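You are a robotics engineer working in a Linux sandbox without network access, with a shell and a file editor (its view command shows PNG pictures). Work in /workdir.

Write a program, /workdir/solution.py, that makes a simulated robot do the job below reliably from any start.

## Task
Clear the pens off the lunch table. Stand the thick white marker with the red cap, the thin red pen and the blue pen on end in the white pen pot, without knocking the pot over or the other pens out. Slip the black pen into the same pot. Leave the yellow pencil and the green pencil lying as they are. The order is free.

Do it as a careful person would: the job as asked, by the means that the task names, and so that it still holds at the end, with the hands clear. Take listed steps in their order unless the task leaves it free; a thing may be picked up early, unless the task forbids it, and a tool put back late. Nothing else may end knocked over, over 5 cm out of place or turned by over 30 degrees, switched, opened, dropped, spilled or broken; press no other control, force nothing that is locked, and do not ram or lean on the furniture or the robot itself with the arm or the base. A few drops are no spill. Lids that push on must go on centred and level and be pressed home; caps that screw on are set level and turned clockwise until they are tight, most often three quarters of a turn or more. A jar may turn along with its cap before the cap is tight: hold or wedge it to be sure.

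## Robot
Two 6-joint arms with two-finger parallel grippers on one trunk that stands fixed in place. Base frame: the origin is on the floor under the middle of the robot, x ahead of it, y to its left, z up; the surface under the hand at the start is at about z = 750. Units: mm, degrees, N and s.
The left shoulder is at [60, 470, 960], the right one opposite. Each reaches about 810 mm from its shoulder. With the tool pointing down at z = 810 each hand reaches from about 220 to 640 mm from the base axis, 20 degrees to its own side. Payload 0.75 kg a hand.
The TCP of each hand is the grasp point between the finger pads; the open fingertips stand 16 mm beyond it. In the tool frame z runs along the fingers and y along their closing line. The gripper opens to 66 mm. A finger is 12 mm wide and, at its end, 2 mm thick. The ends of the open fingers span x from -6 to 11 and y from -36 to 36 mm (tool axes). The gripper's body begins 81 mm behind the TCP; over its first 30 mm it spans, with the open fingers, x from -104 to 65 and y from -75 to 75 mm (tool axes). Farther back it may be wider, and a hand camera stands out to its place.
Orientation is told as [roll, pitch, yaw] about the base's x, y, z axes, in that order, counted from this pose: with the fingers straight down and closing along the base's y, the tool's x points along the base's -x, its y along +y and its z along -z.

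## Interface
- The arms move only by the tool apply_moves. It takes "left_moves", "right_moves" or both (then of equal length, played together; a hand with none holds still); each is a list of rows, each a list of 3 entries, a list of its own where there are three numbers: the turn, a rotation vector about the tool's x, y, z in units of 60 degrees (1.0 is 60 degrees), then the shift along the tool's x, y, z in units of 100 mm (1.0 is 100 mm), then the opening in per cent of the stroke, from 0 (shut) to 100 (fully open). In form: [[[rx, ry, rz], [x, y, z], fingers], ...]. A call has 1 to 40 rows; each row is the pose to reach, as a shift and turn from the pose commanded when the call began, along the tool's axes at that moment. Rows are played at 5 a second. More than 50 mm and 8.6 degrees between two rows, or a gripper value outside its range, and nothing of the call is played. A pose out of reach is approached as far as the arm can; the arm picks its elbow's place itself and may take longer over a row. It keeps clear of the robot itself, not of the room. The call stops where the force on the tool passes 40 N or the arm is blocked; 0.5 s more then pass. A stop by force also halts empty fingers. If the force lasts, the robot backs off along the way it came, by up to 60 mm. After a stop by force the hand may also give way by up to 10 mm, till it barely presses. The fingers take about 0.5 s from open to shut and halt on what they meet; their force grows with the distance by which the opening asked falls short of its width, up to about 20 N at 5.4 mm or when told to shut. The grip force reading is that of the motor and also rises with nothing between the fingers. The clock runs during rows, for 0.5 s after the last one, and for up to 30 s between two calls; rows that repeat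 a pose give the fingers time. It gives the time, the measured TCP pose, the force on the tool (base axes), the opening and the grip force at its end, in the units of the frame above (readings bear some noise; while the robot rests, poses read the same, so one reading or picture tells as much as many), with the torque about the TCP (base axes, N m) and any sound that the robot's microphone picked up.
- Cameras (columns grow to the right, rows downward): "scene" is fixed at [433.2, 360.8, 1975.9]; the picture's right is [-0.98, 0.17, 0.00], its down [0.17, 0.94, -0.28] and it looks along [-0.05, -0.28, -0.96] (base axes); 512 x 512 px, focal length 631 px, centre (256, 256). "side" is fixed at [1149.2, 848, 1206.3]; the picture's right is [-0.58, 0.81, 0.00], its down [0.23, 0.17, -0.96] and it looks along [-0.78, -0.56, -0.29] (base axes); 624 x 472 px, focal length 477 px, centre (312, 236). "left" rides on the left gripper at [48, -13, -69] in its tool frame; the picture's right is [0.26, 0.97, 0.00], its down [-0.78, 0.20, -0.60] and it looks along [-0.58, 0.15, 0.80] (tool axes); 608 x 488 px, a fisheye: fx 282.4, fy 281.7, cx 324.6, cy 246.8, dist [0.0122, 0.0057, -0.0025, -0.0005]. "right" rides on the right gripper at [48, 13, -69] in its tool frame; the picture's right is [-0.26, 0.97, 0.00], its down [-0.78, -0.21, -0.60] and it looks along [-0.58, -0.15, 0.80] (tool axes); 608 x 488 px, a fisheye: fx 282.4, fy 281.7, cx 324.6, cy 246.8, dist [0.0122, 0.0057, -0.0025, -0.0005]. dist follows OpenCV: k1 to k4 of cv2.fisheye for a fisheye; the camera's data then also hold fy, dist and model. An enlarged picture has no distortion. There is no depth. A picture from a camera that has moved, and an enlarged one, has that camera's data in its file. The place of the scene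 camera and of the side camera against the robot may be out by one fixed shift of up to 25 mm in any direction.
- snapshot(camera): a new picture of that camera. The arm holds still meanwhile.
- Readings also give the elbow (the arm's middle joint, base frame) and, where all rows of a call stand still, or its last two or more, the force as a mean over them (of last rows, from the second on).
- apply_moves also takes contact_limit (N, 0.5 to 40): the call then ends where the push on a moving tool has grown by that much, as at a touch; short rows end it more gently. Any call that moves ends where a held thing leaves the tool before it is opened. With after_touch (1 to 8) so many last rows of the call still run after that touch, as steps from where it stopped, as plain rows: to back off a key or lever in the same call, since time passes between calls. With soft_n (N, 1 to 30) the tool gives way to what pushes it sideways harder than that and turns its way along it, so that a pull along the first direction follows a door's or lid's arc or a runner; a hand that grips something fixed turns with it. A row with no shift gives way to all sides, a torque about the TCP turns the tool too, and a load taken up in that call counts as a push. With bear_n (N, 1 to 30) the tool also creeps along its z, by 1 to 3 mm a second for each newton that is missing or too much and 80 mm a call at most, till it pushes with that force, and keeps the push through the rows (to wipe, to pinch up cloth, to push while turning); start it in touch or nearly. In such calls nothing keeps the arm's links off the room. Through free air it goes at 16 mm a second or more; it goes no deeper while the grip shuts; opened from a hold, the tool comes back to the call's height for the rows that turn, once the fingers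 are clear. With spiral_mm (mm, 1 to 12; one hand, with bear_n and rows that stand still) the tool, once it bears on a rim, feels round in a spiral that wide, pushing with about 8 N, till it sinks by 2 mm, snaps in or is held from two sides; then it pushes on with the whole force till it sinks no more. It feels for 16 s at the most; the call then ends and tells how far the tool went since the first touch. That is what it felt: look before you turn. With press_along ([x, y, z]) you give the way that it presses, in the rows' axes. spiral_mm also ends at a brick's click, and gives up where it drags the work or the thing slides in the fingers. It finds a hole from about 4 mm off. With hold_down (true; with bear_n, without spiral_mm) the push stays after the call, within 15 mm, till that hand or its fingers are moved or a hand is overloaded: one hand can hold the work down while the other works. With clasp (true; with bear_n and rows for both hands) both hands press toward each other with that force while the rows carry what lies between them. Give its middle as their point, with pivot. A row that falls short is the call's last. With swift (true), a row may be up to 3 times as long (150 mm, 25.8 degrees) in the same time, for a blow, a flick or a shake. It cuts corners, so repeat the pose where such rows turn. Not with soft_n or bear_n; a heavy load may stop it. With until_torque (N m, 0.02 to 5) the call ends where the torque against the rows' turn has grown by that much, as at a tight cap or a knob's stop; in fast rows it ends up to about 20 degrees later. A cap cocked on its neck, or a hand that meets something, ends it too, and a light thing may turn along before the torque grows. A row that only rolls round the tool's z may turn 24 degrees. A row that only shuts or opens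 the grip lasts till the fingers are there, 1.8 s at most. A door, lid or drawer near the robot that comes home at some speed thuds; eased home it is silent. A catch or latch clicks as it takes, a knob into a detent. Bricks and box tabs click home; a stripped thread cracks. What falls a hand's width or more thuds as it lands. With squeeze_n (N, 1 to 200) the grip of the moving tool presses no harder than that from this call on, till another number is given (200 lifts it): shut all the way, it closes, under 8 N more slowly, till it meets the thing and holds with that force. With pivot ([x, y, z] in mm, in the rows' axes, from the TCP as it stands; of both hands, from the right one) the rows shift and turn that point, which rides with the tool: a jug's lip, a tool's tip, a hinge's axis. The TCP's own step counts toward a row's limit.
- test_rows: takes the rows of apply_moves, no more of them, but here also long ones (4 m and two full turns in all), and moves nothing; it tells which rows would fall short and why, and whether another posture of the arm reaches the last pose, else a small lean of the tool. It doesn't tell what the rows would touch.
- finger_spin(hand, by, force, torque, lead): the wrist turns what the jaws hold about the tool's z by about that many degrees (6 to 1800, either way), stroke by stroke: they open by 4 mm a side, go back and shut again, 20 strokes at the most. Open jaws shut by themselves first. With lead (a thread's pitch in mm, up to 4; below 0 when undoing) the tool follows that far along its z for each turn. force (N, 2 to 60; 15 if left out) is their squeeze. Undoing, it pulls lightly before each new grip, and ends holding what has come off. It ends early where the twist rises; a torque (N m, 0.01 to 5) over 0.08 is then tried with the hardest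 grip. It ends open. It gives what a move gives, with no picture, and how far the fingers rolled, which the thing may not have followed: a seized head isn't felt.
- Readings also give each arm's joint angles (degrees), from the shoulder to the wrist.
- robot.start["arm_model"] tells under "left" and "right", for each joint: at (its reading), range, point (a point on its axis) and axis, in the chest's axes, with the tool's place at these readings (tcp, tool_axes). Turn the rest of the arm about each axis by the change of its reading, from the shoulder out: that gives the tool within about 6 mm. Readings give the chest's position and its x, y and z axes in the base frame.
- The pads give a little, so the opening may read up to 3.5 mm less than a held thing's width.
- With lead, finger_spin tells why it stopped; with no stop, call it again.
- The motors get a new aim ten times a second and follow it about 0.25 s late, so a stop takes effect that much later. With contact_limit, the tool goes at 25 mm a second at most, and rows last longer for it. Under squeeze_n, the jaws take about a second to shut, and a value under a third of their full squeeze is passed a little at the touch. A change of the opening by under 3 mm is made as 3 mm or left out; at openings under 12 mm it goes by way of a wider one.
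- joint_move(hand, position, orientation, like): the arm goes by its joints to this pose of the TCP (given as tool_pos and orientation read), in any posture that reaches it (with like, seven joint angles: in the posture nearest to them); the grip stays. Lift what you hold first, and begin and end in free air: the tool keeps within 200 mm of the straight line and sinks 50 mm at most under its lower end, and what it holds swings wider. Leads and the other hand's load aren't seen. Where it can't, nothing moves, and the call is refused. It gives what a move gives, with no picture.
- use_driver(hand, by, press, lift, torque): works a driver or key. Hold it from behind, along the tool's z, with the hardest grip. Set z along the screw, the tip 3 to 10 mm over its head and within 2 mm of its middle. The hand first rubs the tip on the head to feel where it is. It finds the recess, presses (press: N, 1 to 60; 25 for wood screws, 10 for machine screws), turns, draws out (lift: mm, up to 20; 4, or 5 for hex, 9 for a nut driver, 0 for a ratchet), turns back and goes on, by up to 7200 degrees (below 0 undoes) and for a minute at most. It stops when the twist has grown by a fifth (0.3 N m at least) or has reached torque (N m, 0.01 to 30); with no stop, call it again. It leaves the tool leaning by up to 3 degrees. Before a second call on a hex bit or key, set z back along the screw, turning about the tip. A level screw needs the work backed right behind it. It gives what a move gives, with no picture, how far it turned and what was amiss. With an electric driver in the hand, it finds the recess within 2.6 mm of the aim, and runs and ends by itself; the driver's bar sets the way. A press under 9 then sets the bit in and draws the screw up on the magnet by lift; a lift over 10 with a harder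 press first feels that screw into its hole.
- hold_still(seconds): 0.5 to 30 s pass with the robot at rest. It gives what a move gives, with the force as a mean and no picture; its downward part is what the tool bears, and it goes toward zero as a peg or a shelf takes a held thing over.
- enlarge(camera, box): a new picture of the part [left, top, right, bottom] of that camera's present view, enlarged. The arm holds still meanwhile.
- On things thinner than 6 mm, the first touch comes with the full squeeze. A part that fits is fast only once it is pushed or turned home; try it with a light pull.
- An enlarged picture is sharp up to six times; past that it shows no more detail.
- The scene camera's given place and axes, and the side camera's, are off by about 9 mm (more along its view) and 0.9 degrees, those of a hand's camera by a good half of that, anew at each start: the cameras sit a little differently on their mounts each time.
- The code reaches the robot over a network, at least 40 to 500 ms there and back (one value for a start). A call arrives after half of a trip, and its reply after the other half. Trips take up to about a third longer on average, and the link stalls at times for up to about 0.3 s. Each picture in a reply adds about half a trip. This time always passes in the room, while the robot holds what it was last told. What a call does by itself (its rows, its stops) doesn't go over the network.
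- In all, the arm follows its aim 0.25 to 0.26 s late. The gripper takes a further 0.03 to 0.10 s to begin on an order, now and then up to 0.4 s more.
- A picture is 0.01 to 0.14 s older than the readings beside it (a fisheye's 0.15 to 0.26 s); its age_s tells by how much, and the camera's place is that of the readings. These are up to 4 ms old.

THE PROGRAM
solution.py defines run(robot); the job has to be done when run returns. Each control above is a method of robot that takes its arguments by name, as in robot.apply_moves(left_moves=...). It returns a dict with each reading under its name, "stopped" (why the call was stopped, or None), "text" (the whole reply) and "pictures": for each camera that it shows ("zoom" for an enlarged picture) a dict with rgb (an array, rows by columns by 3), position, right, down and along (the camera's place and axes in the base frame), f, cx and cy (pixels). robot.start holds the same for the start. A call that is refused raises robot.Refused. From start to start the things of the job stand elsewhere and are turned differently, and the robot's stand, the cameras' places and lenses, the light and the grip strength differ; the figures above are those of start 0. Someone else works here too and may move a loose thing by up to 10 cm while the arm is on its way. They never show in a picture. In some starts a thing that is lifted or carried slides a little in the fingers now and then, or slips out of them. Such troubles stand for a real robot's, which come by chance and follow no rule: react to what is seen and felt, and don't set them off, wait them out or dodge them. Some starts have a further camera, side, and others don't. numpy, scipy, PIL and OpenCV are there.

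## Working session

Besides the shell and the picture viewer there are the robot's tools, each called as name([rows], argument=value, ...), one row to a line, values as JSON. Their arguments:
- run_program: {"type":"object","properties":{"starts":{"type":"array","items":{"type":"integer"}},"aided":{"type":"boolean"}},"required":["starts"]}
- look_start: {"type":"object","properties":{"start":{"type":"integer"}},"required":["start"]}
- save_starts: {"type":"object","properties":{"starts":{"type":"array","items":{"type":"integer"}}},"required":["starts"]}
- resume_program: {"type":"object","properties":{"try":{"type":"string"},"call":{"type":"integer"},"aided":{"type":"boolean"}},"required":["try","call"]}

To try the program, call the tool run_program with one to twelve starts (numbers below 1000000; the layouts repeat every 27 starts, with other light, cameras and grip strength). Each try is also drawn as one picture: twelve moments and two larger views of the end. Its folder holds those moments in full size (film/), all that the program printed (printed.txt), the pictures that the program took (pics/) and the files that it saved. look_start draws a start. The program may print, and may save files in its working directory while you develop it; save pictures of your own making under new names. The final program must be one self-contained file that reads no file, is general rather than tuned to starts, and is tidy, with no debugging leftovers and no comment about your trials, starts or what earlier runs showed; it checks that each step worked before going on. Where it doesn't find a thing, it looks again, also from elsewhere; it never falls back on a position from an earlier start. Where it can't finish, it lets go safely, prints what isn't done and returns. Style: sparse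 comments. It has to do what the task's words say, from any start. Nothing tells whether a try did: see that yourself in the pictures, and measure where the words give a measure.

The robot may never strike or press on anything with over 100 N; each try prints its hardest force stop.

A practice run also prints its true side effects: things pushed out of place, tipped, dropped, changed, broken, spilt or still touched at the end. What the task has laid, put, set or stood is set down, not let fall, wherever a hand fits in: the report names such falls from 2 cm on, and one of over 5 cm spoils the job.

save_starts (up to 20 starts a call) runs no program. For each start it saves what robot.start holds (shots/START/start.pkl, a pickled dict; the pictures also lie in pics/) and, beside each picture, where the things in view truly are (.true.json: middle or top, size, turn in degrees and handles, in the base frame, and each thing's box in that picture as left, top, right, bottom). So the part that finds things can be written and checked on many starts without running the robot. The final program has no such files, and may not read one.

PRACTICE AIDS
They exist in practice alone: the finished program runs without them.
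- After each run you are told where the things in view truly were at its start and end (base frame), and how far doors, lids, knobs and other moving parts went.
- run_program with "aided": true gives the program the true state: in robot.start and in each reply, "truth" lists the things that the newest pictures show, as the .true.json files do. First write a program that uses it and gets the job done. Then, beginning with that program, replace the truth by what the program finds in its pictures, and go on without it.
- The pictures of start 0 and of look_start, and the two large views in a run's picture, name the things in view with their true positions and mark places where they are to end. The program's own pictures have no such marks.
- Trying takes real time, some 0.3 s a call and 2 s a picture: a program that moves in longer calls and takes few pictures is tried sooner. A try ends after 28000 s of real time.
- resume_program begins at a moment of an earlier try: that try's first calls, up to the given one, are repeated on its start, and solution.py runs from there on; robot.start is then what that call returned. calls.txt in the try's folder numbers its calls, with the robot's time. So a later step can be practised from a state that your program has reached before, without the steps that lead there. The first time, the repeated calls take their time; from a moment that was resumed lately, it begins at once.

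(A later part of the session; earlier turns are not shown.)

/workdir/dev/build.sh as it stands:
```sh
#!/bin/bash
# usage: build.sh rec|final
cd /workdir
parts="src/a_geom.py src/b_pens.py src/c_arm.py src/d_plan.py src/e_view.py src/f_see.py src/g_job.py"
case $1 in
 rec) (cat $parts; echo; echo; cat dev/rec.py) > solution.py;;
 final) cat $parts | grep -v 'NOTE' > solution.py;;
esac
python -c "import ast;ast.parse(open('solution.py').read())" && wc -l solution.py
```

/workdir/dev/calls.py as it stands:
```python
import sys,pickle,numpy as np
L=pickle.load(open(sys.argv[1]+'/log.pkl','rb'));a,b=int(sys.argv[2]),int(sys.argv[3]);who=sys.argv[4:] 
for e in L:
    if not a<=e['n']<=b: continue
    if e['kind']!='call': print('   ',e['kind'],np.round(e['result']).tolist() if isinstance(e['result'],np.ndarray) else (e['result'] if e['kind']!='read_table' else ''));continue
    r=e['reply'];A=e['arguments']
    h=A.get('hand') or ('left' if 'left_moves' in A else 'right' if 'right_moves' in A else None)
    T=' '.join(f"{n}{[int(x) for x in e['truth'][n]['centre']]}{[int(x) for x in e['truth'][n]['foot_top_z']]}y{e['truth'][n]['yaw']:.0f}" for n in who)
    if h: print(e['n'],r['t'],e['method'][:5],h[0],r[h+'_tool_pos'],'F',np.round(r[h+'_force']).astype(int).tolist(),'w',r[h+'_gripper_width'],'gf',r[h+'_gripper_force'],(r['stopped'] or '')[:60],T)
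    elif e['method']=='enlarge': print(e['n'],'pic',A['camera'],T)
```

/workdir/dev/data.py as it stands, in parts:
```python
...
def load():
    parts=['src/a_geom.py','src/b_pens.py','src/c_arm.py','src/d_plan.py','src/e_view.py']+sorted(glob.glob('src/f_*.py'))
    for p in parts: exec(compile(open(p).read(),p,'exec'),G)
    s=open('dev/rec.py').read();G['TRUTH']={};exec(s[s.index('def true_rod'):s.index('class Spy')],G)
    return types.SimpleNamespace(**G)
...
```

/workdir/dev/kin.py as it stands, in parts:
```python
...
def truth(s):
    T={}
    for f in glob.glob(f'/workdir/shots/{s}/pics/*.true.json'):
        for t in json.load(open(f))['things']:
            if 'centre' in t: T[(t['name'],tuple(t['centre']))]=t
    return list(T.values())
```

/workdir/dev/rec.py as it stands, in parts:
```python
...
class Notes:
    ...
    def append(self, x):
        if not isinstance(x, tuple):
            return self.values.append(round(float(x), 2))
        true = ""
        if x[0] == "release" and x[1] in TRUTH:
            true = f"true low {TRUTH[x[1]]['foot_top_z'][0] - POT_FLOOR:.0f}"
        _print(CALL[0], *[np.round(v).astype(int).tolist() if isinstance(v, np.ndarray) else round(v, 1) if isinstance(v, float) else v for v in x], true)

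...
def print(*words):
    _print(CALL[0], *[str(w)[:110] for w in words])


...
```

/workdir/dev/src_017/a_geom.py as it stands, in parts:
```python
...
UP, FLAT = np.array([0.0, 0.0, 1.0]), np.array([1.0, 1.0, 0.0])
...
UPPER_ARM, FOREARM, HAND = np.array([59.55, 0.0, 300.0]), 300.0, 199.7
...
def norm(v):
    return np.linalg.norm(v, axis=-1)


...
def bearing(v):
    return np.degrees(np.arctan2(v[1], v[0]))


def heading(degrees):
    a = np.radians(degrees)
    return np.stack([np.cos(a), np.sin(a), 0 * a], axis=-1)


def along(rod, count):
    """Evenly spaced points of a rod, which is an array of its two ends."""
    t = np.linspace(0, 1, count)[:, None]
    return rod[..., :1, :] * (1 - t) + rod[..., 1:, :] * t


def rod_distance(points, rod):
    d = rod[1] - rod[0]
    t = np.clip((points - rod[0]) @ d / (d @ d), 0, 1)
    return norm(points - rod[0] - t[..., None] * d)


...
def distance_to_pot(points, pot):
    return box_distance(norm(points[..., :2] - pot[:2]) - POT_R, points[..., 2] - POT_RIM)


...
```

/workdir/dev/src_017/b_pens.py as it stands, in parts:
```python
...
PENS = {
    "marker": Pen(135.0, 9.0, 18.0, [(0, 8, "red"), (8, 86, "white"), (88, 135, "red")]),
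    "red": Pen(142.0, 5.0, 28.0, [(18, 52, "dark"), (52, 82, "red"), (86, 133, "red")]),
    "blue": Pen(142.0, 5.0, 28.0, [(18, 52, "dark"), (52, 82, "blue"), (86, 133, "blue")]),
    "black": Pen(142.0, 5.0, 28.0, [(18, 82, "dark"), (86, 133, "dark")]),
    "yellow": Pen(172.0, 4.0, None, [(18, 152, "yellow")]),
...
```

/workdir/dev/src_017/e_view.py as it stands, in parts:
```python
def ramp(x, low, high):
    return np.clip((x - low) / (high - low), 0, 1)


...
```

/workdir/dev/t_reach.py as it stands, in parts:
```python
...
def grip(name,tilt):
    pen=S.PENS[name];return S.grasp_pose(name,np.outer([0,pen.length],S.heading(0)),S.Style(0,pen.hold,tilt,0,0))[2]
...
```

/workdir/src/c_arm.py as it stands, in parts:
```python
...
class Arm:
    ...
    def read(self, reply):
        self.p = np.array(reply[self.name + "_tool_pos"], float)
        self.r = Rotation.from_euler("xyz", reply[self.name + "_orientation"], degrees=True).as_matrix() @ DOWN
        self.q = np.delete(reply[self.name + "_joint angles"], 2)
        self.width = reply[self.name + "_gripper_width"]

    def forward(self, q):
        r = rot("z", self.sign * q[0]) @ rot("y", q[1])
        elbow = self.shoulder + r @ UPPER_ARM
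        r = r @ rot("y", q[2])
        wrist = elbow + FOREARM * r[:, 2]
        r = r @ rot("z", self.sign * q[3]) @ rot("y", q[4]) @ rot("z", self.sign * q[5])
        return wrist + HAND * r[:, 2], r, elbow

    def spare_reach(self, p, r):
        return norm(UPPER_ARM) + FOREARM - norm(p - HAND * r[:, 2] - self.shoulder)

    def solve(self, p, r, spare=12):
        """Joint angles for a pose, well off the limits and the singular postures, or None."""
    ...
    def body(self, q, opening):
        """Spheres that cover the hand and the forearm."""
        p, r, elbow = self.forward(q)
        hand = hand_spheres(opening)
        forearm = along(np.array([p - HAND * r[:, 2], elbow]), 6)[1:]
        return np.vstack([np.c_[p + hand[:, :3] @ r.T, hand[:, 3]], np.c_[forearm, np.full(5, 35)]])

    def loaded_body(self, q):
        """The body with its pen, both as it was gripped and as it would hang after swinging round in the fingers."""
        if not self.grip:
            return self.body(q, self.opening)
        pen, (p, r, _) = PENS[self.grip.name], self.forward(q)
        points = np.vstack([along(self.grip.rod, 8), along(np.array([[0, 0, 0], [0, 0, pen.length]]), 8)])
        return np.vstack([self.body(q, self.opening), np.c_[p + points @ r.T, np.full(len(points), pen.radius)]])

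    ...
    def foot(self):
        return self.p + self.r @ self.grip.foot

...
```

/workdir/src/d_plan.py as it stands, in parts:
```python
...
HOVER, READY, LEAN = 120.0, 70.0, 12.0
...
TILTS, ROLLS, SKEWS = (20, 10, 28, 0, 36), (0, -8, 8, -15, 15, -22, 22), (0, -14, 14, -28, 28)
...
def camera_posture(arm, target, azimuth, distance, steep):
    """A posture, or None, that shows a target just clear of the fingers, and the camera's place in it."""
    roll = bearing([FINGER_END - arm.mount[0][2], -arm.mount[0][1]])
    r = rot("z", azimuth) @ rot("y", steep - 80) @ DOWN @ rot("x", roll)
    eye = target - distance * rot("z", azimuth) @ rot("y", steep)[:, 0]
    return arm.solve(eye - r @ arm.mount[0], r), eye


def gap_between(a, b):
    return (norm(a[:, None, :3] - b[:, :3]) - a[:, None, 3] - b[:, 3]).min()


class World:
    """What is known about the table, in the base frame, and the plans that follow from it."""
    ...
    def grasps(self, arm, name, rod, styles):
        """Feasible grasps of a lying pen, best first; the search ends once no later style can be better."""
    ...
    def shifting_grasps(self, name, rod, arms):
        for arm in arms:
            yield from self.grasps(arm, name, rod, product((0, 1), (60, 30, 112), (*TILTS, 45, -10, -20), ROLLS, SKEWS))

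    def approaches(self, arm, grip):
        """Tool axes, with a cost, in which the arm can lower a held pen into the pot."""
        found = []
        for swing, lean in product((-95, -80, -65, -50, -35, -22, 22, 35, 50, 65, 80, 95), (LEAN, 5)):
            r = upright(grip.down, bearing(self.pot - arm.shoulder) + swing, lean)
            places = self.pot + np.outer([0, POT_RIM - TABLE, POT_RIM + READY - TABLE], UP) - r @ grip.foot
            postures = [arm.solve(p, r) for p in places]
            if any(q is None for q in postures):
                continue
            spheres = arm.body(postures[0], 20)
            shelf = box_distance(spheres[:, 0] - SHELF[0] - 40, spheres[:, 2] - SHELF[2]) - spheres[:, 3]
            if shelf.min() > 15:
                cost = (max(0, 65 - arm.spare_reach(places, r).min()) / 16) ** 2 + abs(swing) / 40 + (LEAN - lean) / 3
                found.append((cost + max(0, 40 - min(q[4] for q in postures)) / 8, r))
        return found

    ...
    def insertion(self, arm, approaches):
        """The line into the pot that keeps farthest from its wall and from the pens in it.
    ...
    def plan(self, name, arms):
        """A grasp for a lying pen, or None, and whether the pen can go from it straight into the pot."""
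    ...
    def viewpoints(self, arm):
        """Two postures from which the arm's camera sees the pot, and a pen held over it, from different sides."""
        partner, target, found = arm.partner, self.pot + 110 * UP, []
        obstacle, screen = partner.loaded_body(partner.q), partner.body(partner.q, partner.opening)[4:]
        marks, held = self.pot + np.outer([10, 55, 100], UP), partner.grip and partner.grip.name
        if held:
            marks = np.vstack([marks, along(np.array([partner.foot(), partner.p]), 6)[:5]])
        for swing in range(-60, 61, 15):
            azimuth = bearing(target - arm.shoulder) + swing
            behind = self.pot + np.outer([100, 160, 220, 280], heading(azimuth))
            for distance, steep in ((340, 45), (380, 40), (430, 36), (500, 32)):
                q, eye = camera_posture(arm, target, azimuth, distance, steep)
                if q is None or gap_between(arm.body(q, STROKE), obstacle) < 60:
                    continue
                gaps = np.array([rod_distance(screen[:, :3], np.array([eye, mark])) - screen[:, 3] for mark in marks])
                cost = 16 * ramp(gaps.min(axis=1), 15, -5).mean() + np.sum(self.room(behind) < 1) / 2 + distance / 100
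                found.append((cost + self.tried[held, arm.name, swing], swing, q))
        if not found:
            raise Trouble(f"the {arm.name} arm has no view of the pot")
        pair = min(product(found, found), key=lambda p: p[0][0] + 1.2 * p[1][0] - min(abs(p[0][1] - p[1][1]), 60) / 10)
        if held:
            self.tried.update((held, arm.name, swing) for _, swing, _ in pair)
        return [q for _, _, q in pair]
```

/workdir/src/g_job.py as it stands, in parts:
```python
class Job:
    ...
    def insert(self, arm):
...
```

```bash
cd /workdir; python - <<'E'
import sys;sys.path.insert(0,'dev');from sub import *
sub('src/d_plan.py',
('''        marks, held = self.pot + np.outer([10, 55, 100], UP), partner.grip and partner.grip.name
        if held:
            marks = np.vstack([marks, along(np.array([partner.foot(), partner.p]), 6)[:5]])
''','''        marks, held = self.pot + np.outer([10, 55, 100], UP), None
        if partner.grip and distance_to_pot(partner.foot(), self.pot) < 150:
            marks, held = np.vstack([marks, along(np.array([partner.foot(), partner.p]), 6)[:5]]), partner.grip.name
'''))
E
cat > dev/plantest.py <<'E'
import sys,pickle,time,types,numpy as np
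sys.path.insert(0,'dev');import kin
D=sys.argv[1];old=D!='src';off=np.array([float(x) for x in sys.argv[2].split(',')]+[0])
NOTE=[];exec(''.join(open(f'{D}/{f}.py').read() for f in('a_geom','b_pens','c_arm','d_plan','e_view')))
for s in ([int(x) for x in sys.argv[3:]] or range(27)):
    st=pickle.load(open(f'shots/{s}/start.pkl','rb'));rb=types.SimpleNamespace(start=st)
    arms=[Arm(rb,'left'),Arm(rb,'right')];arms[0].partner,arms[1].partner=arms[::-1];w=World();T=kin.truth(s)
    w.pot=np.array([t for t in T if t['name']=='pen pot'][0]['centre']);w.pot[2]=750;w.pot+=off
    P=[t for t in T if t['name']=='marker pen']+sorted([t for t in T if t['name']=='pen'],key=lambda t:-t['centre'][1])
    for n,t in zip(('marker','red','black','blue'),P):
        w.lying[n]=np.array(t['centre'])+off+np.outer([.5,-.5],heading(t['yaw'])*(-1 if n=='marker' else 1))*PENS[n].length
    o=f'{s:2d}';t0=time.time()
    for n,rod in w.lying.items():
        for a in arms: a.q=a.rest;a.p,a.r,_=a.forward(a.q);a.grip=None;a.opening=66
        w.room=lambda p:np.min([rod_distance(p,r) for m,r in w.lying.items() if m!=n]+[p[:,0]-250,420-p[:,1],800-p[:,0]],0)
        g,l=w.plan(n,arms)
        o+=f' | {"" if l else "RELAY "}{g.arm.name[0]} {",".join(str(int(x)) for x in g.style[2:])} {g.cost:.1f}' if g else ' | NONE'
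        if g and l:
            a=g.arm;a.grip=g.grip;a.opening=0
            pl=w.insertion(a.grip,w.approaches(a,a.grip,spare=18)) if old else w.insertion(a,w.approaches(a,a.grip))
            a.q=a.solve(w.pot+168*UP-pl.r@a.grip.foot,pl.r);a.p,a.r,_=a.forward(a.q)
            V=w.viewpoints(a.partner);sc=a.body(a.q,0)[4:];vis=[];az=[]
            for q in V:
                p,r,_=a.partner.forward(q);eye=p+r@a.partner.mount[0];az.append(bearing(w.pot-eye))
                vis.append(int(100*np.mean([(rod_distance(sc[:,:3],np.array([eye,m]))-sc[:,3]).min()>0 for m in along(np.array([a.foot(),a.p]),12)[:10]])))
            sp=606-norm(a.p-HAND*a.r[:,2]-a.shoulder)
            o+=f' sp{sp:.0f} v{vis[0]}/{vis[1]} d{abs(az[0]-az[1]):.0f}'
    print(o,round(time.time()-t0,1))
E
(python dev/plantest.py dev/src_017 0,0 > /tmp/o.txt &  python dev/plantest.py src 0,0 > /tmp/n.txt; wait); cat /tmp/o.txt; echo; cat /tmp/n.txt
```

```text
 0 | l 0,8,14 4.9 sp208 v100/100 d60 | RELAY l 20,0,0 0.0 | RELAY r 30,0,0 1.7 | r 20,0,0 0.0 sp83 v100/100 d60 1.3
 1 | l 20,0,0 0.0 sp145 v100/100 d60 | l 20,0,0 0.0 sp148 v100/100 d60 | r 20,0,0 0.0 sp69 v100/100 d60 | RELAY r 20,15,0 4.7 1.7
 2 | l 20,0,0 0.0 sp46 v100/100 d60 | l 0,0,0 2.0 sp60 v80/100 d45 | RELAY r 38,8,28 8.5 | RELAY r 20,0,0 0.0 0.9
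 3 | l 20,0,14 1.6 sp58 v100/100 d60 | l 20,0,0 0.0 sp62 v100/100 d60 | r 10,0,0 1.0 sp58 v80/100 d60 | r 10,0,0 1.0 sp58 v80/100 d60 0.3
 4 | l 20,0,0 0.0 sp171 v100/100 d60 | l 20,-15,-14 9.7 sp174 v100/100 d60 | RELAY r 30,8,0 2.3 | l 10,0,0 1.0 sp196 v100/100 d60 1.9
 5 | l 20,0,0 0.0 sp60 v100/100 d60 | l 20,0,0 0.0 sp63 v100/100 d60 | RELAY r 20,0,0 0.0 | RELAY r 20,0,0 0.0 0.8
 6 | l 20,0,0 0.0 sp84 v100/100 d60 | RELAY l 45,0,0 7.3 | r 10,0,0 1.0 sp48 v100/100 d60 | r 20,-8,0 1.3 sp53 v100/100 d60 0.9
 7 | l 28,0,0 1.1 sp57 v100/100 d60 | l 0,8,14 5.4 sp117 v100/100 d60 | r 20,0,0 0.0 sp54 v100/100 d60 | r 10,0,0 1.0 sp75 v100/100 d60 0.8
 8 | l 0,-8,0 3.7 sp67 v70/100 d60 | RELAY l 30,0,0 1.3 | r 20,0,0 0.0 sp51 v100/100 d60 | r 20,0,0 0.8 sp51 v100/100 d60 0.9
 9 | l 20,0,0 0.0 sp202 v100/100 d60 | l 10,-8,0 2.9 sp229 v90/100 d60 | RELAY r 30,0,0 1.0 | r 20,0,0 0.0 sp54 v100/100 d60 1.2
10 | l 20,0,0 0.0 sp61 v100/100 d60 | l 0,0,0 2.4 sp76 v80/100 d45 | RELAY r 38,-8,0 4.8 | RELAY r 20,0,0 0.0 1.0
11 | RELAY l 20,0,0 2.3 | RELAY l 30,0,0 1.5 | l 20,0,0 0.0 sp71 v100/100 d45 | RELAY r 20,0,0 0.0 1.3
12 | NONE | r 20,0,0 0.0 sp54 v100/100 d60 | RELAY r 30,-8,-28 5.8 | r 20,0,0 0.0 sp54 v100/100 d60 0.8
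13 | l 20,0,0 0.0 sp149 v100/100 d60 | l 0,0,0 2.0 sp191 v100/100 d60 | r 28,-8,-28 5.9 sp45 v100/100 d60 | r 20,0,0 0.0 sp65 v100/100 d60 0.9
14 | l 20,0,14 1.6 sp56 v100/100 d60 | l 28,0,0 1.7 sp56 v100/100 d60 | r 20,0,0 0.0 sp48 v100/100 d60 | r 20,0,0 0.0 sp48 v100/100 d60 0.5
15 | l 20,0,0 0.0 sp82 v100/100 d60 | l 20,0,0 0.0 sp86 v100/100 d60 | RELAY r 20,0,0 0.0 | RELAY r 20,0,0 0.0 1.0
16 | l 20,0,0 0.6 sp238 v100/100 d45 | l 0,0,0 2.7 sp312 v80/100 d45 | l 20,0,0 0.0 sp241 v100/100 d45 | l 36,0,0 4.7 sp174 v100/100 d45 1.1
17 | RELAY l 30,8,0 3.5 | RELAY l 38,0,-14 5.9 | r 10,-8,0 2.3 sp64 v100/100 d60 | r 10,0,0 1.0 sp63 v100/100 d60 1.0
18 | RELAY l 20,0,0 0.0 | RELAY l 20,0,0 0.0 | RELAY r 20,0,0 0.0 | r 0,0,0 2.0 sp156 v100/100 d60 1.7
19 | l 10,0,0 2.1 sp171 v100/100 d60 | l 20,0,-14 2.2 sp152 v100/100 d60 | RELAY l 38,0,0 3.3 | RELAY r 20,0,0 0.0 1.2
20 | l 28,0,14 2.7 sp124 v100/100 d60 | RELAY l 20,0,0 0.3 | RELAY l 30,0,0 2.4 | RELAY r 20,0,0 0.0 1.3
21 | l 20,0,0 0.0 sp50 v100/100 d60 | RELAY l 38,0,0 5.0 | r 20,0,0 0.0 sp101 v100/100 d60 | r 20,0,0 0.0 sp101 v100/100 d60 1.0
22 | l 20,0,0 0.3 sp86 v100/100 d60 | l 0,-8,14 7.5 sp127 v80/100 d60 | RELAY r 20,0,0 0.0 | RELAY r 30,0,0 1.0 1.6
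23 | l 0,0,0 2.0 sp74 v80/100 d60 | l 28,0,28 4.6 sp48 v100/100 d60 | RELAY r 20,0,0 0.0 | r 20,0,0 0.0 sp47 v100/100 d60 0.8
24 | l 10,0,0 1.5 sp106 v100/100 d45 | l 20,0,0 0.0 sp88 v100/100 d45 | l 20,0,0 0.0 sp88 v100/100 d45 | RELAY r 20,0,0 0.0 0.8
25 | l 20,8,0 1.3 sp127 v100/100 d60 | RELAY l 20,0,0 0.0 | RELAY r 20,0,0 0.0 | r 20,0,0 2.3 sp48 v100/100 d60 1.3
26 | l 28,-8,-28 5.2 sp58 v100/100 d60 | l 20,-8,0 1.3 sp81 v100/100 d60 | RELAY r 30,8,14 5.0 | r 20,0,0 0.0 sp65 v100/100 d60 1.1

 0 | l 0,8,14 4.9 sp233 v100/100 d60 | RELAY l 20,0,0 0.0 | RELAY r 36,0,0 2.4 | r 20,0,0 0.0 sp83 v100/100 d60 1.5
 1 | l 20,0,0 0.0 sp145 v100/100 d60 | l 20,0,0 0.0 sp148 v100/100 d60 | r 20,0,0 0.0 sp69 v100/100 d60 | RELAY r 20,15,0 4.7 1.9
 2 | l 10,0,0 1.0 sp64 v100/100 d60 | l 0,0,0 2.0 sp60 v100/100 d15 | RELAY r 36,15,28 10.3 | RELAY r 20,0,0 0.0 1.0
 3 | l 10,0,-14 2.6 sp53 v100/100 d60 | l 10,0,0 1.0 sp57 v100/100 d60 | r 0,0,0 2.0 sp50 v100/100 d45 | r 0,0,0 2.0 sp50 v100/100 d45 0.6
 4 | l 20,0,0 0.0 sp171 v100/100 d60 | l 20,-15,-14 9.7 sp174 v100/100 d60 | RELAY r 28,8,0 2.3 | l 10,0,0 1.0 sp196 v100/100 d60 2.1
 5 | l 10,0,0 1.0 sp54 v100/100 d60 | l 10,0,0 1.0 sp58 v100/100 d60 | r 0,0,0 4.0 sp52 v100/100 d45 | r 0,0,0 4.0 sp52 v100/100 d45 0.6
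 6 | l 20,0,0 0.0 sp84 v100/100 d60 | RELAY l 45,0,0 7.3 | r 0,0,0 2.1 sp65 v100/100 d60 | r 10,-8,0 4.0 sp48 v100/100 d60 1.2
 7 | l 28,0,0 0.9 sp57 v100/100 d60 | l 0,8,14 5.2 sp117 v100/100 d60 | r 20,0,0 0.0 sp54 v100/100 d60 | r 10,0,0 1.0 sp75 v100/100 d60 1.1
 8 | l 0,-8,0 3.5 sp67 v100/100 d45 | RELAY l 28,0,0 0.9 | r 10,0,0 1.0 sp51 v100/100 d60 | r 10,0,0 1.5 sp51 v100/100 d60 1.1
 9 | l 20,0,0 0.0 sp202 v100/100 d60 | l 10,-8,0 2.8 sp229 v100/100 d60 | RELAY r 28,0,0 0.8 | r 0,0,0 2.4 sp66 v100/100 d60 1.1
10 | l 20,0,0 0.9 sp61 v100/100 d60 | l 0,0,0 2.2 sp76 v100/100 d15 | RELAY r 36,-8,0 4.2 | RELAY r 20,0,0 0.0 1.0
11 | RELAY l 20,0,0 2.3 | RELAY l 28,0,0 1.3 | l 20,0,0 0.0 sp71 v100/100 d60 | RELAY r 20,0,0 0.0 1.4
12 | l 0,0,0 3.2 sp57 v100/100 d60 | r 10,0,0 1.2 sp49 v100/100 d60 | RELAY r 28,-8,-28 5.8 | r 10,0,0 1.2 sp49 v100/100 d60 0.9
13 | l 20,0,0 0.0 sp149 v100/100 d60 | l 0,0,0 2.0 sp191 v100/100 d60 | r 28,-8,-28 6.2 sp63 v100/100 d60 | r 20,0,0 0.0 sp65 v100/100 d60 1.3
14 | l 20,0,14 1.6 sp56 v100/100 d60 | l 20,0,0 1.7 sp59 v100/100 d60 | r 20,0,0 1.7 sp48 v100/100 d60 | r 10,0,0 1.1 sp48 v100/100 d60 0.8
15 | l 20,0,0 0.0 sp82 v100/100 d60 | l 20,0,0 0.0 sp86 v100/100 d60 | r 0,0,0 4.8 sp52 v100/100 d60 | r 0,0,0 4.8 sp52 v100/100 d60 0.8
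16 | l 20,0,0 0.5 sp238 v100/100 d45 | l 0,0,0 2.7 sp312 v100/100 d30 | l 20,0,0 0.0 sp241 v100/100 d45 | l 36,0,0 4.6 sp174 v100/100 d45 1.1
17 | RELAY l 36,0,0 3.0 | RELAY l 36,0,0 6.0 | r 0,0,0 2.7 sp56 v100/100 d45 | r 0,0,0 2.0 sp56 v100/100 d45 1.4
18 | RELAY l 20,0,0 0.0 | RELAY l 20,0,0 0.0 | RELAY r 20,0,0 0.0 | r 0,0,0 2.0 sp156 v100/100 d60 1.9
19 | l 10,0,0 2.1 sp171 v100/100 d60 | l 20,0,-14 2.2 sp152 v100/100 d60 | RELAY l 36,0,0 2.6 | r 0,0,0 4.2 sp60 v100/100 d60 1.1
20 | l 28,0,14 2.7 sp124 v100/100 d60 | RELAY l 20,0,0 0.3 | RELAY l 28,8,0 2.5 | RELAY r 20,0,0 0.0 1.6
21 | l 20,0,0 0.1 sp50 v100/100 d60 | RELAY l 36,0,0 5.3 | r 20,0,0 0.0 sp101 v100/100 d60 | r 20,0,0 0.0 sp101 v100/100 d60 1.2
22 | l 20,0,0 0.2 sp86 v100/100 d60 | l 0,-8,14 7.3 sp127 v100/100 d45 | RELAY r 20,0,0 0.0 | RELAY r 28,0,0 0.8 1.9
23 | l 0,0,0 2.0 sp74 v100/100 d45 | RELAY r 28,0,0 0.8 | RELAY r 20,0,0 0.0 | r 10,0,0 1.2 sp48 v100/100 d60 1.4
24 | l 10,0,0 1.5 sp106 v100/100 d45 | l 20,0,0 0.0 sp88 v100/100 d45 | l 20,0,0 0.0 sp88 v100/100 d45 | RELAY r 20,0,0 0.0 0.8
25 | l 20,8,0 1.3 sp127 v100/100 d60 | RELAY l 20,0,0 0.0 | RELAY r 20,0,0 0.0 | r 20,0,0 2.6 sp48 v100/100 d60 1.6
26 | l 28,-8,-28 5.2 sp58 v100/100 d60 | l 20,-8,0 1.3 sp81 v100/100 d60 | RELAY r 36,8,14 5.2 | r 10,0,0 1.4 sp60 v100/100 d60 1.4
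```

```bash
cd /workdir; cat > /tmp/v.py <<'E'
import sys;sys.path.insert(0,'dev');from t_reach import *
for pot,ai,tilt in (((649,145),0,0),((437,260),0,0),((574,18),1,0)):
    w=S.World();w.pot=np.array([*pot,750.]);w.room=lambda p:np.full(len(p),100)
    for a in arms: a.grip=None;a.q=a.rest
    a=arms[ai];a.grip=grip('red',tilt);a.opening=0
    pl=w.insertion(a,w.approaches(a,a.grip));a.q=a.solve(w.pot+168*S.UP-pl.r@a.grip.foot,pl.r);a.p,a.r,_=a.forward(a.q)
    print('holder az',S.bearing(a.r[:,2]),'outward',S.bearing(w.pot-a.shoulder))
    o=a.partner;target=w.pot+110*S.UP;sc=a.body(a.q,0)[4:]
    marks=np.vstack([w.pot+np.outer([10,55,100],S.UP),S.along(np.array([a.foot(),a.p]),6)[:5]])
    for swing in range(-75,91,15):
        az=S.bearing(target-o.shoulder)+swing;row=[]
        for d,st in ((340, 45), (380, 40), (430, 36), (500, 32)):
            q,eye=S.camera_posture(o,target,az,d,st)
            gaps=np.array([S.rod_distance(sc[:,:3],np.array([eye,m]))-sc[:,3] for m in marks]).min(1)
            row.append('  -   ' if q is None else f'{16*S.ramp(gaps,15,-5).mean():4.1f}{"x" if S.gap_between(o.body(q,66),a.loaded_body(a.q))<60 else " "} ')
        print(swing,int(az),*row)
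E
python /tmp/v.py
```

```text
holder az 6.091038979504858 outward -28.90896102049515
-75 -28   -      -      -      -   
-60 -13   -      -      -      -   
-45 1   -      -      -      -   
-30 16   -      -    10.0x   9.0  
-15 31   -     3.4x   3.0    2.7  
0 46   -     4.5    3.6    3.2  
15 61   -      -     0.7    0.6  
30 76   -      -      -     0.1  
45 91   -      -      -      -   
60 106   -      -      -      -   
75 121   -      -      -      -   
90 136   -      -      -      -   
holder az -7.150079773720609 outward -29.15007977372062
-75 -12   -      -      -      -   
-60 2   -      -      -      -   
-45 17   -      -      -      -   
-30 32   -      -     3.6    3.2  
-15 47   -     0.8    0.7    0.7  
0 62   -     0.1    0.1    0.1  
15 77   -     0.0    0.0    0.0  
30 92   -      -      -     0.0  
45 107   -      -      -      -   
60 122   -      -      -      -   
75 137   -      -      -      -   
90 152   -      -      -      -   
holder az 21.524456570816785 outward 43.524456570816774
-75 -116   -      -      -      -   
-60 -101   -      -      -      -   
-45 -86   -      -     0.0    0.0  
-30 -71  0.0    0.0    0.0    0.0  
-15 -56  0.0    0.0    0.0    0.0  
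0 -41  0.5x   0.4    0.4    0.3  
15 -26  3.2x   2.2    1.8    1.5  
30 -11  5.4x   4.2x   3.4    3.1  
45 3  6.4x   4.6x   4.0x   4.0  
60 18   -      -      -      -   
75 33   -      -      -      -   
90 48   -      -      -      -   
```

```bash
cd /workdir; python - <<'E'
import sys;sys.path.insert(0,'dev');from sub import *
sub('src/d_plan.py',
('''                cost = (max(0, 65 - arm.spare_reach(places, r).min()) / 16) ** 2 + abs(swing) / 40 + (LEAN - lean) / 3
                found.append((cost + max(0, 40 - min(q[4] for q in postures)) / 8, r))
''','''                stretch = (max(0, 58 - arm.spare_reach(places, r).min()) / 13) ** 2
                straight_wrist, blocks_view = max(0, 40 - min(q[4] for q in postures)) / 8, swing * arm.sign < 0
                found.append((stretch + straight_wrist + blocks_view + abs(swing) / 40 + (LEAN - lean) / 3, r))
'''),
('''        pair = min(product(found, found), key=lambda p: p[0][0] + 1.2 * p[1][0] - min(abs(p[0][1] - p[1][1]), 60) / 10)
''','''        pair = min(product(found, found),
                   key=lambda p: p[0][0] + 1.2 * p[1][0] + (max(0, 60 - abs(p[0][1] - p[1][1])) / 18) ** 2)
'''))
E
(python dev/plantest.py src 0,0 > /tmp/n.txt &  python dev/plantest.py src 28,-8 2 3 5 8 10 12 17 > /tmp/o.txt;  python dev/plantest.py src 60,0 2 3 5 12 17 >> /tmp/o.txt; wait); cat /tmp/n.txt; echo; cat /tmp/o.txt
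```

```text
 0 | l 0,8,14 4.9 sp208 v100/100 d60 | RELAY l 20,0,0 0.0 | RELAY r 36,0,0 2.4 | r 20,0,0 0.0 sp83 v100/100 d60 1.5
 1 | l 20,0,0 0.0 sp145 v100/100 d60 | l 20,0,0 0.0 sp148 v100/100 d60 | r 20,0,0 0.0 sp69 v100/100 d60 | RELAY r 20,15,0 4.7 2.0
 2 | l 10,0,0 1.3 sp62 v100/100 d45 | l 0,0,0 2.0 sp60 v100/100 d45 | RELAY r 36,15,28 10.3 | RELAY r 20,0,0 0.0 1.0
 3 | l 10,0,-14 2.6 sp53 v100/100 d60 | l 10,0,0 1.0 sp57 v100/100 d60 | r 0,0,0 2.0 sp50 v100/100 d60 | r 0,0,0 2.0 sp50 v100/100 d60 0.6
 4 | l 20,0,0 0.0 sp171 v100/100 d60 | l 20,-15,-14 9.7 sp174 v100/100 d60 | RELAY r 28,8,0 2.3 | l 10,0,0 1.0 sp196 v100/100 d60 2.1
 5 | l 10,0,0 1.0 sp54 v100/100 d60 | l 10,0,0 1.0 sp58 v100/100 d60 | r 0,0,0 4.0 sp52 v100/100 d60 | r 0,0,0 4.0 sp52 v100/100 d60 0.6
 6 | l 20,0,0 0.0 sp84 v100/100 d60 | RELAY l 45,0,0 7.3 | r 10,0,0 1.9 sp48 v100/100 d60 | r 10,-8,0 3.5 sp48 v100/100 d60 1.2
 7 | l 28,0,0 0.9 sp57 v100/100 d60 | l 0,8,14 5.2 sp117 v100/100 d60 | r 20,0,0 0.0 sp54 v100/100 d60 | r 10,0,0 1.0 sp75 v100/100 d60 1.1
 8 | l 0,-8,0 3.5 sp67 v100/100 d60 | RELAY l 28,0,0 0.9 | r 20,0,0 0.9 sp51 v100/100 d60 | r 10,0,0 1.5 sp51 v100/100 d60 1.2
 9 | l 20,0,0 0.0 sp202 v100/100 d60 | l 10,-8,0 2.8 sp229 v100/100 d60 | RELAY r 28,0,0 0.8 | r 10,0,0 2.1 sp49 v100/100 d60 1.2
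10 | l 20,0,0 0.7 sp61 v100/100 d45 | l 0,0,0 2.2 sp76 v100/100 d45 | RELAY r 36,-8,0 4.2 | RELAY r 20,0,0 0.0 1.0
11 | RELAY l 20,0,0 2.3 | RELAY l 28,0,0 1.3 | l 20,0,0 0.0 sp71 v100/100 d45 | RELAY r 20,0,0 0.0 1.4
12 | l 0,0,0 3.0 sp57 v100/100 d60 | r 10,0,0 1.0 sp49 v100/100 d60 | RELAY r 28,-8,-28 5.8 | r 10,0,0 1.0 sp49 v100/100 d60 0.8
13 | l 20,0,0 0.0 sp149 v100/100 d60 | l 0,0,0 2.0 sp191 v100/100 d60 | r 28,-8,-28 5.8 sp45 v100/100 d60 | r 20,0,0 0.0 sp65 v100/100 d60 1.2
14 | l 20,0,14 1.6 sp56 v100/100 d60 | l 20,0,0 1.7 sp59 v100/100 d60 | r 20,0,0 1.2 sp48 v100/100 d60 | r 10,0,0 1.0 sp48 v100/100 d60 0.8
15 | l 20,0,0 0.0 sp82 v100/100 d60 | l 20,0,0 0.0 sp86 v100/100 d60 | r 0,0,0 4.4 sp52 v100/100 d60 | r 0,0,0 4.4 sp52 v100/100 d60 0.8
16 | l 20,0,0 0.5 sp238 v100/100 d45 | l 0,0,0 2.7 sp312 v100/100 d45 | l 20,0,0 0.0 sp241 v100/100 d45 | l 36,0,0 4.6 sp174 v100/100 d45 1.1
17 | RELAY l 36,0,0 3.0 | RELAY l 36,0,0 6.0 | r 0,0,0 2.7 sp56 v100/100 d60 | r 0,0,0 2.0 sp56 v100/100 d60 1.4
18 | RELAY l 20,0,0 0.0 | RELAY l 20,0,0 0.0 | RELAY r 20,0,0 0.0 | r 0,0,0 2.0 sp156 v100/100 d60 2.0
19 | l 10,0,0 2.1 sp171 v100/100 d60 | l 20,0,-14 2.2 sp152 v100/100 d60 | RELAY l 36,0,0 2.6 | r 0,0,0 3.9 sp60 v100/100 d60 1.1
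20 | l 28,0,14 2.7 sp124 v100/100 d60 | RELAY l 20,0,0 0.3 | RELAY l 28,8,0 2.5 | RELAY r 20,0,0 0.0 1.6
21 | l 20,0,0 0.0 sp50 v100/100 d60 | RELAY l 36,0,0 5.3 | r 20,0,0 0.0 sp101 v100/100 d60 | r 20,0,0 0.0 sp101 v100/100 d60 1.3
22 | l 20,0,0 0.2 sp86 v100/100 d60 | l 0,-8,14 7.3 sp127 v100/100 d60 | RELAY r 20,0,0 0.0 | RELAY r 28,0,0 0.8 1.9
23 | l 0,0,0 2.0 sp74 v100/100 d60 | RELAY r 28,0,0 0.8 | RELAY r 20,0,0 0.0 | r 10,0,0 1.0 sp48 v100/100 d60 1.5
24 | l 10,0,0 1.5 sp106 v100/100 d45 | l 20,0,0 0.0 sp88 v100/100 d45 | l 20,0,0 0.0 sp88 v100/100 d45 | RELAY r 20,0,0 0.0 0.9
25 | l 20,8,0 1.3 sp127 v100/100 d60 | RELAY l 20,0,0 0.0 | RELAY r 20,0,0 0.0 | r 20,0,0 2.3 sp48 v100/100 d60 1.7
26 | l 28,-8,-28 5.2 sp58 v100/100 d60 | l 20,-8,0 1.3 sp81 v100/100 d60 | RELAY r 36,8,14 5.2 | r 10,0,0 1.3 sp60 v100/100 d60 1.4

 2 | l 0,0,0 2.0 sp53 v100/100 d45 | l 0,8,14 4.9 sp58 v100/100 d45 | RELAY r 45,15,28 14.6 | RELAY r 20,0,0 0.0 0.9
 3 | l 10,0,-14 2.9 sp52 v100/100 d45 | l 10,0,0 1.7 sp56 v100/100 d45 | r 0,0,0 2.5 sp55 v100/100 d60 | r 0,0,0 2.5 sp55 v100/100 d60 0.5
 5 | l 10,0,0 1.5 sp53 v100/100 d60 | l 10,0,0 1.8 sp57 v100/100 d60 | RELAY r 20,0,0 0.0 | RELAY r 20,0,0 0.0 1.0
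 8 | RELAY l 20,8,0 2.0 | RELAY l 36,0,0 3.0 | r 10,0,0 1.1 sp60 v100/100 d60 | r 20,0,0 3.3 sp65 v100/100 d60 1.4
10 | l 10,0,0 1.0 sp53 v100/100 d60 | RELAY l 20,0,0 0.0 | RELAY r 45,-8,-14 9.7 | RELAY r 20,0,0 0.0 1.1
12 | RELAY l 20,0,0 0.0 | r 10,0,0 1.9 sp57 v100/100 d60 | RELAY r 28,-15,-28 10.0 | r 10,0,0 1.9 sp57 v100/100 d60 1.0
17 | RELAY l 45,0,14 8.6 | RELAY l 45,0,0 6.9 | r 0,-8,0 3.6 sp61 v100/100 d60 | r 0,0,0 2.3 sp60 v100/100 d60 1.1
 2 | l 0,0,0 2.0 sp49 v100/100 d45 | RELAY l 20,0,0 0.0 | NONE | RELAY r 20,0,0 0.0 0.9
 3 | l 0,0,-14 3.6 sp44 v100/100 d60 | l 0,0,0 2.0 sp48 v100/100 d60 | RELAY r 20,0,0 0.0 | RELAY r 20,0,0 0.0 0.7
 5 | l 0,8,0 3.3 sp46 v100/100 d45 | l 10,0,0 2.4 sp37 v100/100 d45 | RELAY r 20,0,0 0.0 | RELAY r 20,0,0 0.0 0.9
12 | RELAY l 20,0,0 0.0 | RELAY r 20,0,0 0.0 | NONE | r 0,0,0 2.0 sp40 v100/100 d45 0.9
17 | RELAY l 36,8,0 12.9 | RELAY l 36,0,0 11.4 | RELAY l 20,0,0 0.0 | RELAY r 20,0,0 0.0 1.4
```

```bash
cd /workdir; python - <<'E'
import sys;sys.path.insert(0,'dev');from data import *
for d in sorted(glob.glob('runs/*')):
    if not os.path.exists(d+'/log.pkl'): continue
    L=pickle.load(open(d+'/log.pkl','rb'))
    L=[e for e in L if isinstance(e,dict) and e.get('kind')=='call' and 'truth' in e and 'red' in e['truth']]
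    for name in ('marker','red','blue','black'):
        if not L: continue
        c0=np.array(L[0]['truth'][name]['centre']);y0=L[0]['truth'][name]['yaw'];closed=False
        for i,e in enumerate(L):
            r=e['reply']
            if 'left_gripper_width' in r:
                for h in('left','right'):
                    if r[h+'_gripper_width']<30 and np.linalg.norm(np.array(r[h+'_tool_pos'])-c0)<90: closed=True
            if closed: break
            c=np.array(e['truth'][name]['centre'])
            if np.linalg.norm(c-c0)>15:
                c=np.array(L[min(i+4,len(L)-1)]['truth'][name]['centre'])
                print(d,name,e['n'],c0[:2],'->',c[:2],'d',(c-c0)[:2],'%.0f'%np.linalg.norm(c-c0),'yaw',y0,e['truth'][name]['yaw']);break
E
cat > dev/t_far.py <<'E'
import sys,pickle,time,types,numpy as np
sys.path.insert(0,'dev');import kin
NOTE=[];exec(''.join(open(f'src/{f}.py').read() for f in('a_geom','b_pens','c_arm','d_plan','e_view')))
for s in [int(x) for x in sys.argv[1:]]:
    st=pickle.load(open(f'shots/{s}/start.pkl','rb'));rb=types.SimpleNamespace(start=st)
    arms=[Arm(rb,'left'),Arm(rb,'right')];arms[0].partner,arms[1].partner=arms[::-1];w=World();T=kin.truth(s)
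    w.pot=np.array([t for t in T if t['name']=='pen pot'][0]['centre']);w.pot[2]=750
    P=[t for t in T if t['name']=='marker pen']+sorted([t for t in T if t['name']=='pen'],key=lambda t:-t['centre'][1])
    L={n:np.array(t['centre'])+np.outer([.5,-.5],heading(t['yaw'])*(-1 if n=='marker' else 1))*PENS[n].length for n,t in zip(('marker','red','black','blue'),P)}
    for n,rod in L.items():
        c=rod.mean(0);d=min(norm((c-a.shoulder)[:2]) for a in arms)
        if d<570: continue
        o=''
        for k in (50,75,100):
            o+=' '
            for a in range(-90,91,30):
                w.lying={n:rod+k*heading(a)}
                if rod_distance(w.pot,w.lying[n])<55: o+='o';continue
                o+='.' if next(iter(w.shifting_grasps(n,w.lying[n],arms)),None) else 'X'
        print(s,n,c[:2],int(d),o,flush=True)
E
(python dev/t_far.py 0 1 2 3 4 5 6 7 8 9 10 11 12 > /tmp/a.txt & python dev/t_far.py 13 14 15 16 17 18 19 20 21 22 23 24 25 26 > /tmp/b.txt; wait); cat /tmp/a.txt /tmp/b.txt
```

```text
runs/009_start20 marker 20 [418. 270.] -> [454. 223.] d [ 36. -47.] 59 yaw 176.0 176.0
runs/009_start6 black 52 [ 447. -117.] -> [536. -86.] d [89. 31.] 94 yaw -95.0 -83.0
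runs/010_start1 black 16 [ 449. -129.] -> [ 447. -203.] d [ -2. -74.] 74 yaw -79.0 -79.0
runs/010_start3 blue 178 [ 546. -323.] -> [ 551. -387.] d [  5. -64.] 64 yaw -127.0 -130.0
runs/014_start10 marker 31 [470. 246.] -> [519. 310.] d [49. 64.] 81 yaw 49.0 49.0
runs/014_start28 red 588 [530. 129.] -> [564.  64.] d [ 34. -65.] 73 yaw 97.0 97.0
runs/014_start5 red 20 [520. 113.] -> [607. 134.] d [87. 21.] 89 yaw 178.0 179.0
runs/014_start9 black 372 [548. -60.] -> [639. -20.] d [91. 40.] 99 yaw 79.0 76.0
runs/015_start116 red 103 [625. 132.] -> [716. 112.] d [ 91. -20.] 93 yaw -16.0 -15.0
runs/016_start129 marker 19 [501. 192.] -> [489. 100.] d [-12. -92.] 93 yaw 60.0 59.0
runs/016_start133 marker 21 [431. 316.] -> [442. 263.] d [ 11. -53.] 54 yaw 150.0 159.0
runs/018_start1001 red 25 [523. 251.] -> [503. 193.] d [-20. -58.] 61 yaw -13.0 -21.0
runs/018_start1025 marker 111 [680. 267.] -> [732. 292.] d [52. 25.] 58 yaw 60.0 55.0
0 black [566. -26.] 672  ....... ....... ....X..
1 marker [624. 262.] 601  ....... ....... .......
1 red [530. 129.] 580  ....... ....... .......
2 black [630. -64.] 699  ....X.. ...XXX. ...XXX.
4 black [479.  47.] 595  ....... ......o .....oo
5 red [520. 113.] 582  ooo.... ooo.... ooo....
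6 marker [638. 299.] 602  ....... ....... .......
6 red [609.  39.] 697  ..X.... ..XX... ..XX...
6 blue [ 636. -188.] 641  ....... ....... .......
7 marker [686. 238.] 667  ....... ....... ..XX...
8 marker [615. 272.] 589  ....... ....... .......
8 red [625. 132.] 658  ....... ....... X......
8 blue [ 664. -233.] 649  ....... ....... .......
9 red [579. 227.] 573  ....... ....... .......
9 black [548. -60.] 637  ....... ....... .......
10 black [ 676. -151.] 693  ....... ....X.. ...XXX.
11 black [492. -33.] 614  ....... ....... ....XX.
12 red [473.  -9.] 618  ....... .ooo... .oooo..
12 black [ 655. -177.] 663  ....... ...XXX. ..XXXX.
13 black [581. -27.] 683  ....... ...X... ..XX...
14 black [ 607. -104.] 658  ....... ....... .......
16 red [573. 167.] 595  ....... ....... .......
17 marker [667. 159.] 681  ....... ....... .XXX...
17 red [622.  98.] 673  X...... oX..... oXX....
18 marker [573. 221.] 570  ....... ....... .......
19 black [523. -40.] 631  ....... ......o ......o
20 red [604. 164.] 624  ....... ....... .......
20 black [549. -11.] 670  ....... ....... .......
21 red [587.  25.] 689  ....... ....... .XXX...
22 red [606. 143.] 636  ....... o...... o......
22 blue [ 598. -136.] 633  ....... ....... .......
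23 black [ 600. -190.] 608  ....... ....... .......
24 black [471. -20.] 609  ....... ....... .......
24 blue [ 541. -158.] 573  ....... ....... .......
26 marker [680. 267.] 652  ....... .XXX... .XXXX..
26 red [567. 166.] 591  ....... ....... o......
26 black [604. -87.] 665  ....... ....XXo ...XXXo
```

```bash
cd /workdir; python - <<'E'
import glob,re,collections
rows=[]
for f in sorted(glob.glob('runs/01[04568]*/printed.txt')):
    L=open(f).read().splitlines()
    for i,l in enumerate(L):
        m=re.match(r'(\d+) plan (\w+) (\w+) \((.*)\) (\w+) ([\d.]+)',l)
        if m:
            st=[float(x) for x in m[4].split(',')];nx=L[i+1]
            if 'too far' in nx or 'not where' in nx: continue
            res='slip' if 'no longer' in nx else 'miss' if 'missed' in nx else 'stop' if 'stopped' in nx else 'ok'
            awk=abs(st[3])>=15 or abs(st[4])>=28 or (st[1]>80)
            rows.append((awk,res))
            if awk or res!='ok': print(f[5:-12],m[1],m[2],m[3],st,m[5],res)
print(collections.Counter(rows))
E
python dev/calls.py runs/018_start1001 330 345 black
```

```text
010_start1 180 blue right [1.0, 60.0, 20.0, 15.0, 0.0] False ok
014_start10 455 black right [1.0, 60.0, 38.0, -15.0, 0.0] False ok
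014_start10 506 black left [0.0, 28.0, 20.0, 0.0, 0.0] True stop
014_start10 541 black left [0.0, 28.0, 20.0, 0.0, 0.0] True stop
014_start13 266 black right [0.0, 28.0, 36.0, -8.0, -28.0] True ok
014_start28 98 marker left [0.0, 18.0, 20.0, 0.0, 0.0] True miss
014_start28 141 marker left [0.0, 18.0, 20.0, 0.0, 0.0] True miss
014_start28 185 marker left [0.0, 18.0, 28.0, 0.0, 0.0] True slip
014_start28 305 blue right [1.0, 60.0, 20.0, 15.0, 0.0] False ok
014_start28 628 red left [0.0, 28.0, 20.0, 8.0, 0.0] True stop
014_start4 103 red left [0.0, 28.0, 20.0, -15.0, -14.0] True ok
014_start4 185 black right [1.0, 60.0, 30.0, 8.0, 14.0] False slip
014_start9 104 red left [0.0, 28.0, 0.0, -8.0, 0.0] True slip
014_start9 236 blue right [0.0, 28.0, 20.0, 0.0, 0.0] True slip
014_start9 425 black right [1.0, 112.0, 38.0, -8.0, -28.0] False slip
015_start110 294 black right [1.0, 112.0, 38.0, 8.0, 28.0] False ok
015_start116 127 red left [1.0, 112.0, 38.0, -8.0, 0.0] False ok
015_start120 91 black right [1.0, 60.0, 30.0, -8.0, -28.0] False ok
015_start120 149 marker left [0.0, 18.0, 10.0, 0.0, 0.0] True slip
015_start120 269 blue right [0.0, 28.0, 10.0, 0.0, 0.0] True slip
015_start120 311 blue right [0.0, 28.0, 10.0, 0.0, 0.0] True slip
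015_start120 382 black right [0.0, 30.0, 38.0, -15.0, 0.0] False miss
015_start120 429 black right [0.0, 28.0, 20.0, -15.0, 0.0] True ok
015_start125 223 red left [0.0, 28.0, 20.0, 0.0, 0.0] True slip
016_start127 149 black right [1.0, 30.0, 20.0, 8.0, 28.0] False ok
016_start128 112 red left [1.0, 114.0, 0.0, -8.0, 28.0] True ok
016_start129 151 red left [1.0, 114.0, 28.0, 0.0, 0.0] True ok
016_start130 289 blue right [0.0, 28.0, 20.0, 0.0, 0.0] True slip
016_start131 26 red left [0.0, 28.0, 20.0, 8.0, 28.0] True slip
016_start131 301 black right [0.0, 28.0, 20.0, 0.0, 0.0] True slip
016_start132 225 blue left [0.0, 28.0, 20.0, 0.0, 0.0] True slip
016_start132 348 black left [0.0, 28.0, 20.0, 0.0, 0.0] True slip
016_start132 395 black left [0.0, 28.0, 20.0, 0.0, 0.0] True slip
016_start134 89 marker left [0.0, 18.0, 28.0, -8.0, -28.0] True ok
018_start1001 313 black right [1.0, 112.0, 38.0, 8.0, 28.0] False slip
018_start1009 349 black right [1.0, 60.0, 45.0, -8.0, 0.0] False stop
018_start1009 449 black right [1.0, 60.0, 38.0, -15.0, 0.0] False ok
018_start1025 27 black right [1.0, 60.0, 30.0, 8.0, 14.0] False stop
018_start1025 59 black right [1.0, 60.0, 30.0, 0.0, 28.0] False ok
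018_start1025 139 marker left [0.0, 18.0, 28.0, -15.0, -28.0] True stop
018_start1025 347 marker left [0.0, 18.0, 36.0, -15.0, -28.0] True ok
Counter({(False, 'ok'): 162, (True, 'ok'): 16, (False, 'slip'): 13, (False, 'stop'): 5, (True, 'slip'): 3, (False, 'miss'): 2, (True, 'miss'): 1, (True, 'stop'): 1})
330 426.8 apply r [582.3, -56.6, 771.8] F [0, -2, 5] w 48.9 gf 0.1  black[630, -64, 755][750, 760]y-20
331 429.8 apply r [580.1, -57.9, 769.6] F [-2, -2, 4] w 19.2 gf 0.2  black[629, -70, 754][746, 762]y-18
332 430.8 apply r [580.2, -57.5, 769.1] F [-8, -7, 9] w 19.5 gf 0.4  black[629, -70, 754][746, 762]y-18
333 431.8 apply r [580.3, -57.2, 768.9] F [-17, -16, 14] w 19.5 gf 1.0  black[629, -70, 754][746, 762]y-18
334 432.8 apply r [581.3, -56.0, 768.9] F [-16, -14, 15] w 19.5 gf 0.7  black[629, -70, 754][746, 762]y-18
335 433.9 apply r [581.5, -55.7, 768.9] F [-6, -6, 4] w 19.2 gf 0.1  black[629, -70, 754][746, 762]y-18
336 435.5 apply r [580.5, -54.8, 768.8] F [0, 0, 5] w 11.7 gf 7.8  black[632, -45, 754][746, 762]y10
337 437.9 apply r [574.4, -60.5, 846.3] F [-2, -2, -9] w 11.7 gf 8.4  black[625, -51, 830][820, 840]y10
338 439.6 joint r [519.7, -79.5, 823.0] F [19, 16, -5] w 11.7 gf 7.5  black[554, -50, 795][769, 821]y41
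339 441.6 joint r [458.8, -77.7, 850.1] F [3, 2, 2] w 0.0 gf 0.1 stopped (right hand): the held thing left the tool; the comm black[468, -33, 756][750, 762]y77
340 442.8 apply r [458.6, -77.4, 850.1] F [4, 3, 1] w 33.9 gf 0.0  black[468, -33, 756][750, 762]y77
341 444.6 joint r [435.3, -347.2, 1015.2] F [16, 5, 2] w 33.9 gf 0.0  black[468, -33, 756][750, 762]y77
342 446.4 joint r [234.1, -507.7, 1073.7] F [8, 0, 7] w 33.9 gf 0.0  black[468, -33, 756][750, 762]y77
343 447.5 joint r [239.5, -509.9, 1060.9] F [0, 0, 3] w 33.9 gf 0.1  black[468, -33, 756][750, 762]y77
344 pic scene black[468, -33, 756][750, 762]y77
345 pic scene black[468, -33, 756][750, 762]y77
```

```bash
cd /workdir; python - <<'E'
import sys;sys.path.insert(0,'dev');from sub import *
sub('src/d_plan.py',
('''        for arm in arms:
            yield from self.grasps(arm, name, rod, product((0, 1), (60, 30, 112), (*TILTS, 45, -10, -20), ROLLS, SKEWS))
''','''        """Grasps anywhere along a pen, which serve to bring it to a handier place."""
        styles = list(product((0, 1), (60, 24, 116), (*TILTS, 45, -10, -20), ROLLS, (*SKEWS, -42, 42)))
        return [grasp for arm in arms for grasp in self.grasps(arm, name, rod, styles)]
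'''))
E
(python dev/t_far.py 0 2 6 7 8 10 11 > /tmp/a.txt & python dev/t_far.py 12 13 17 21 26 > /tmp/b.txt; wait); cat /tmp/a.txt /tmp/b.txt | grep X
```

```text
2 black [630. -64.] 699  ....X.. ...XX.. ...XXX.
6 red [609.  39.] 697  ..X.... ..X.... ..XX...
7 marker [686. 238.] 667  ....... ....... ..XX...
8 red [625. 132.] 658  ....... ....... X......
10 black [ 676. -151.] 693  ....... ....... ...XXX.
12 black [ 655. -177.] 663  ....... ....X.. ...XXX.
13 black [581. -27.] 683  ....... ....... ...X...
17 marker [667. 159.] 681  ....... ....... ..XX...
17 red [622.  98.] 673  X...... oX..... oXX....
21 red [587.  25.] 689  ....... ....... ..X....
26 marker [680. 267.] 652  ....... ..X.... .XXX...
26 black [604. -87.] 665  ....... ....XXo ....XXo
```

```bash
cd /workdir; dev/build.sh rec; python -m pyflakes solution.py 2>/dev/null | head
```

```text
1303 solution.py
```

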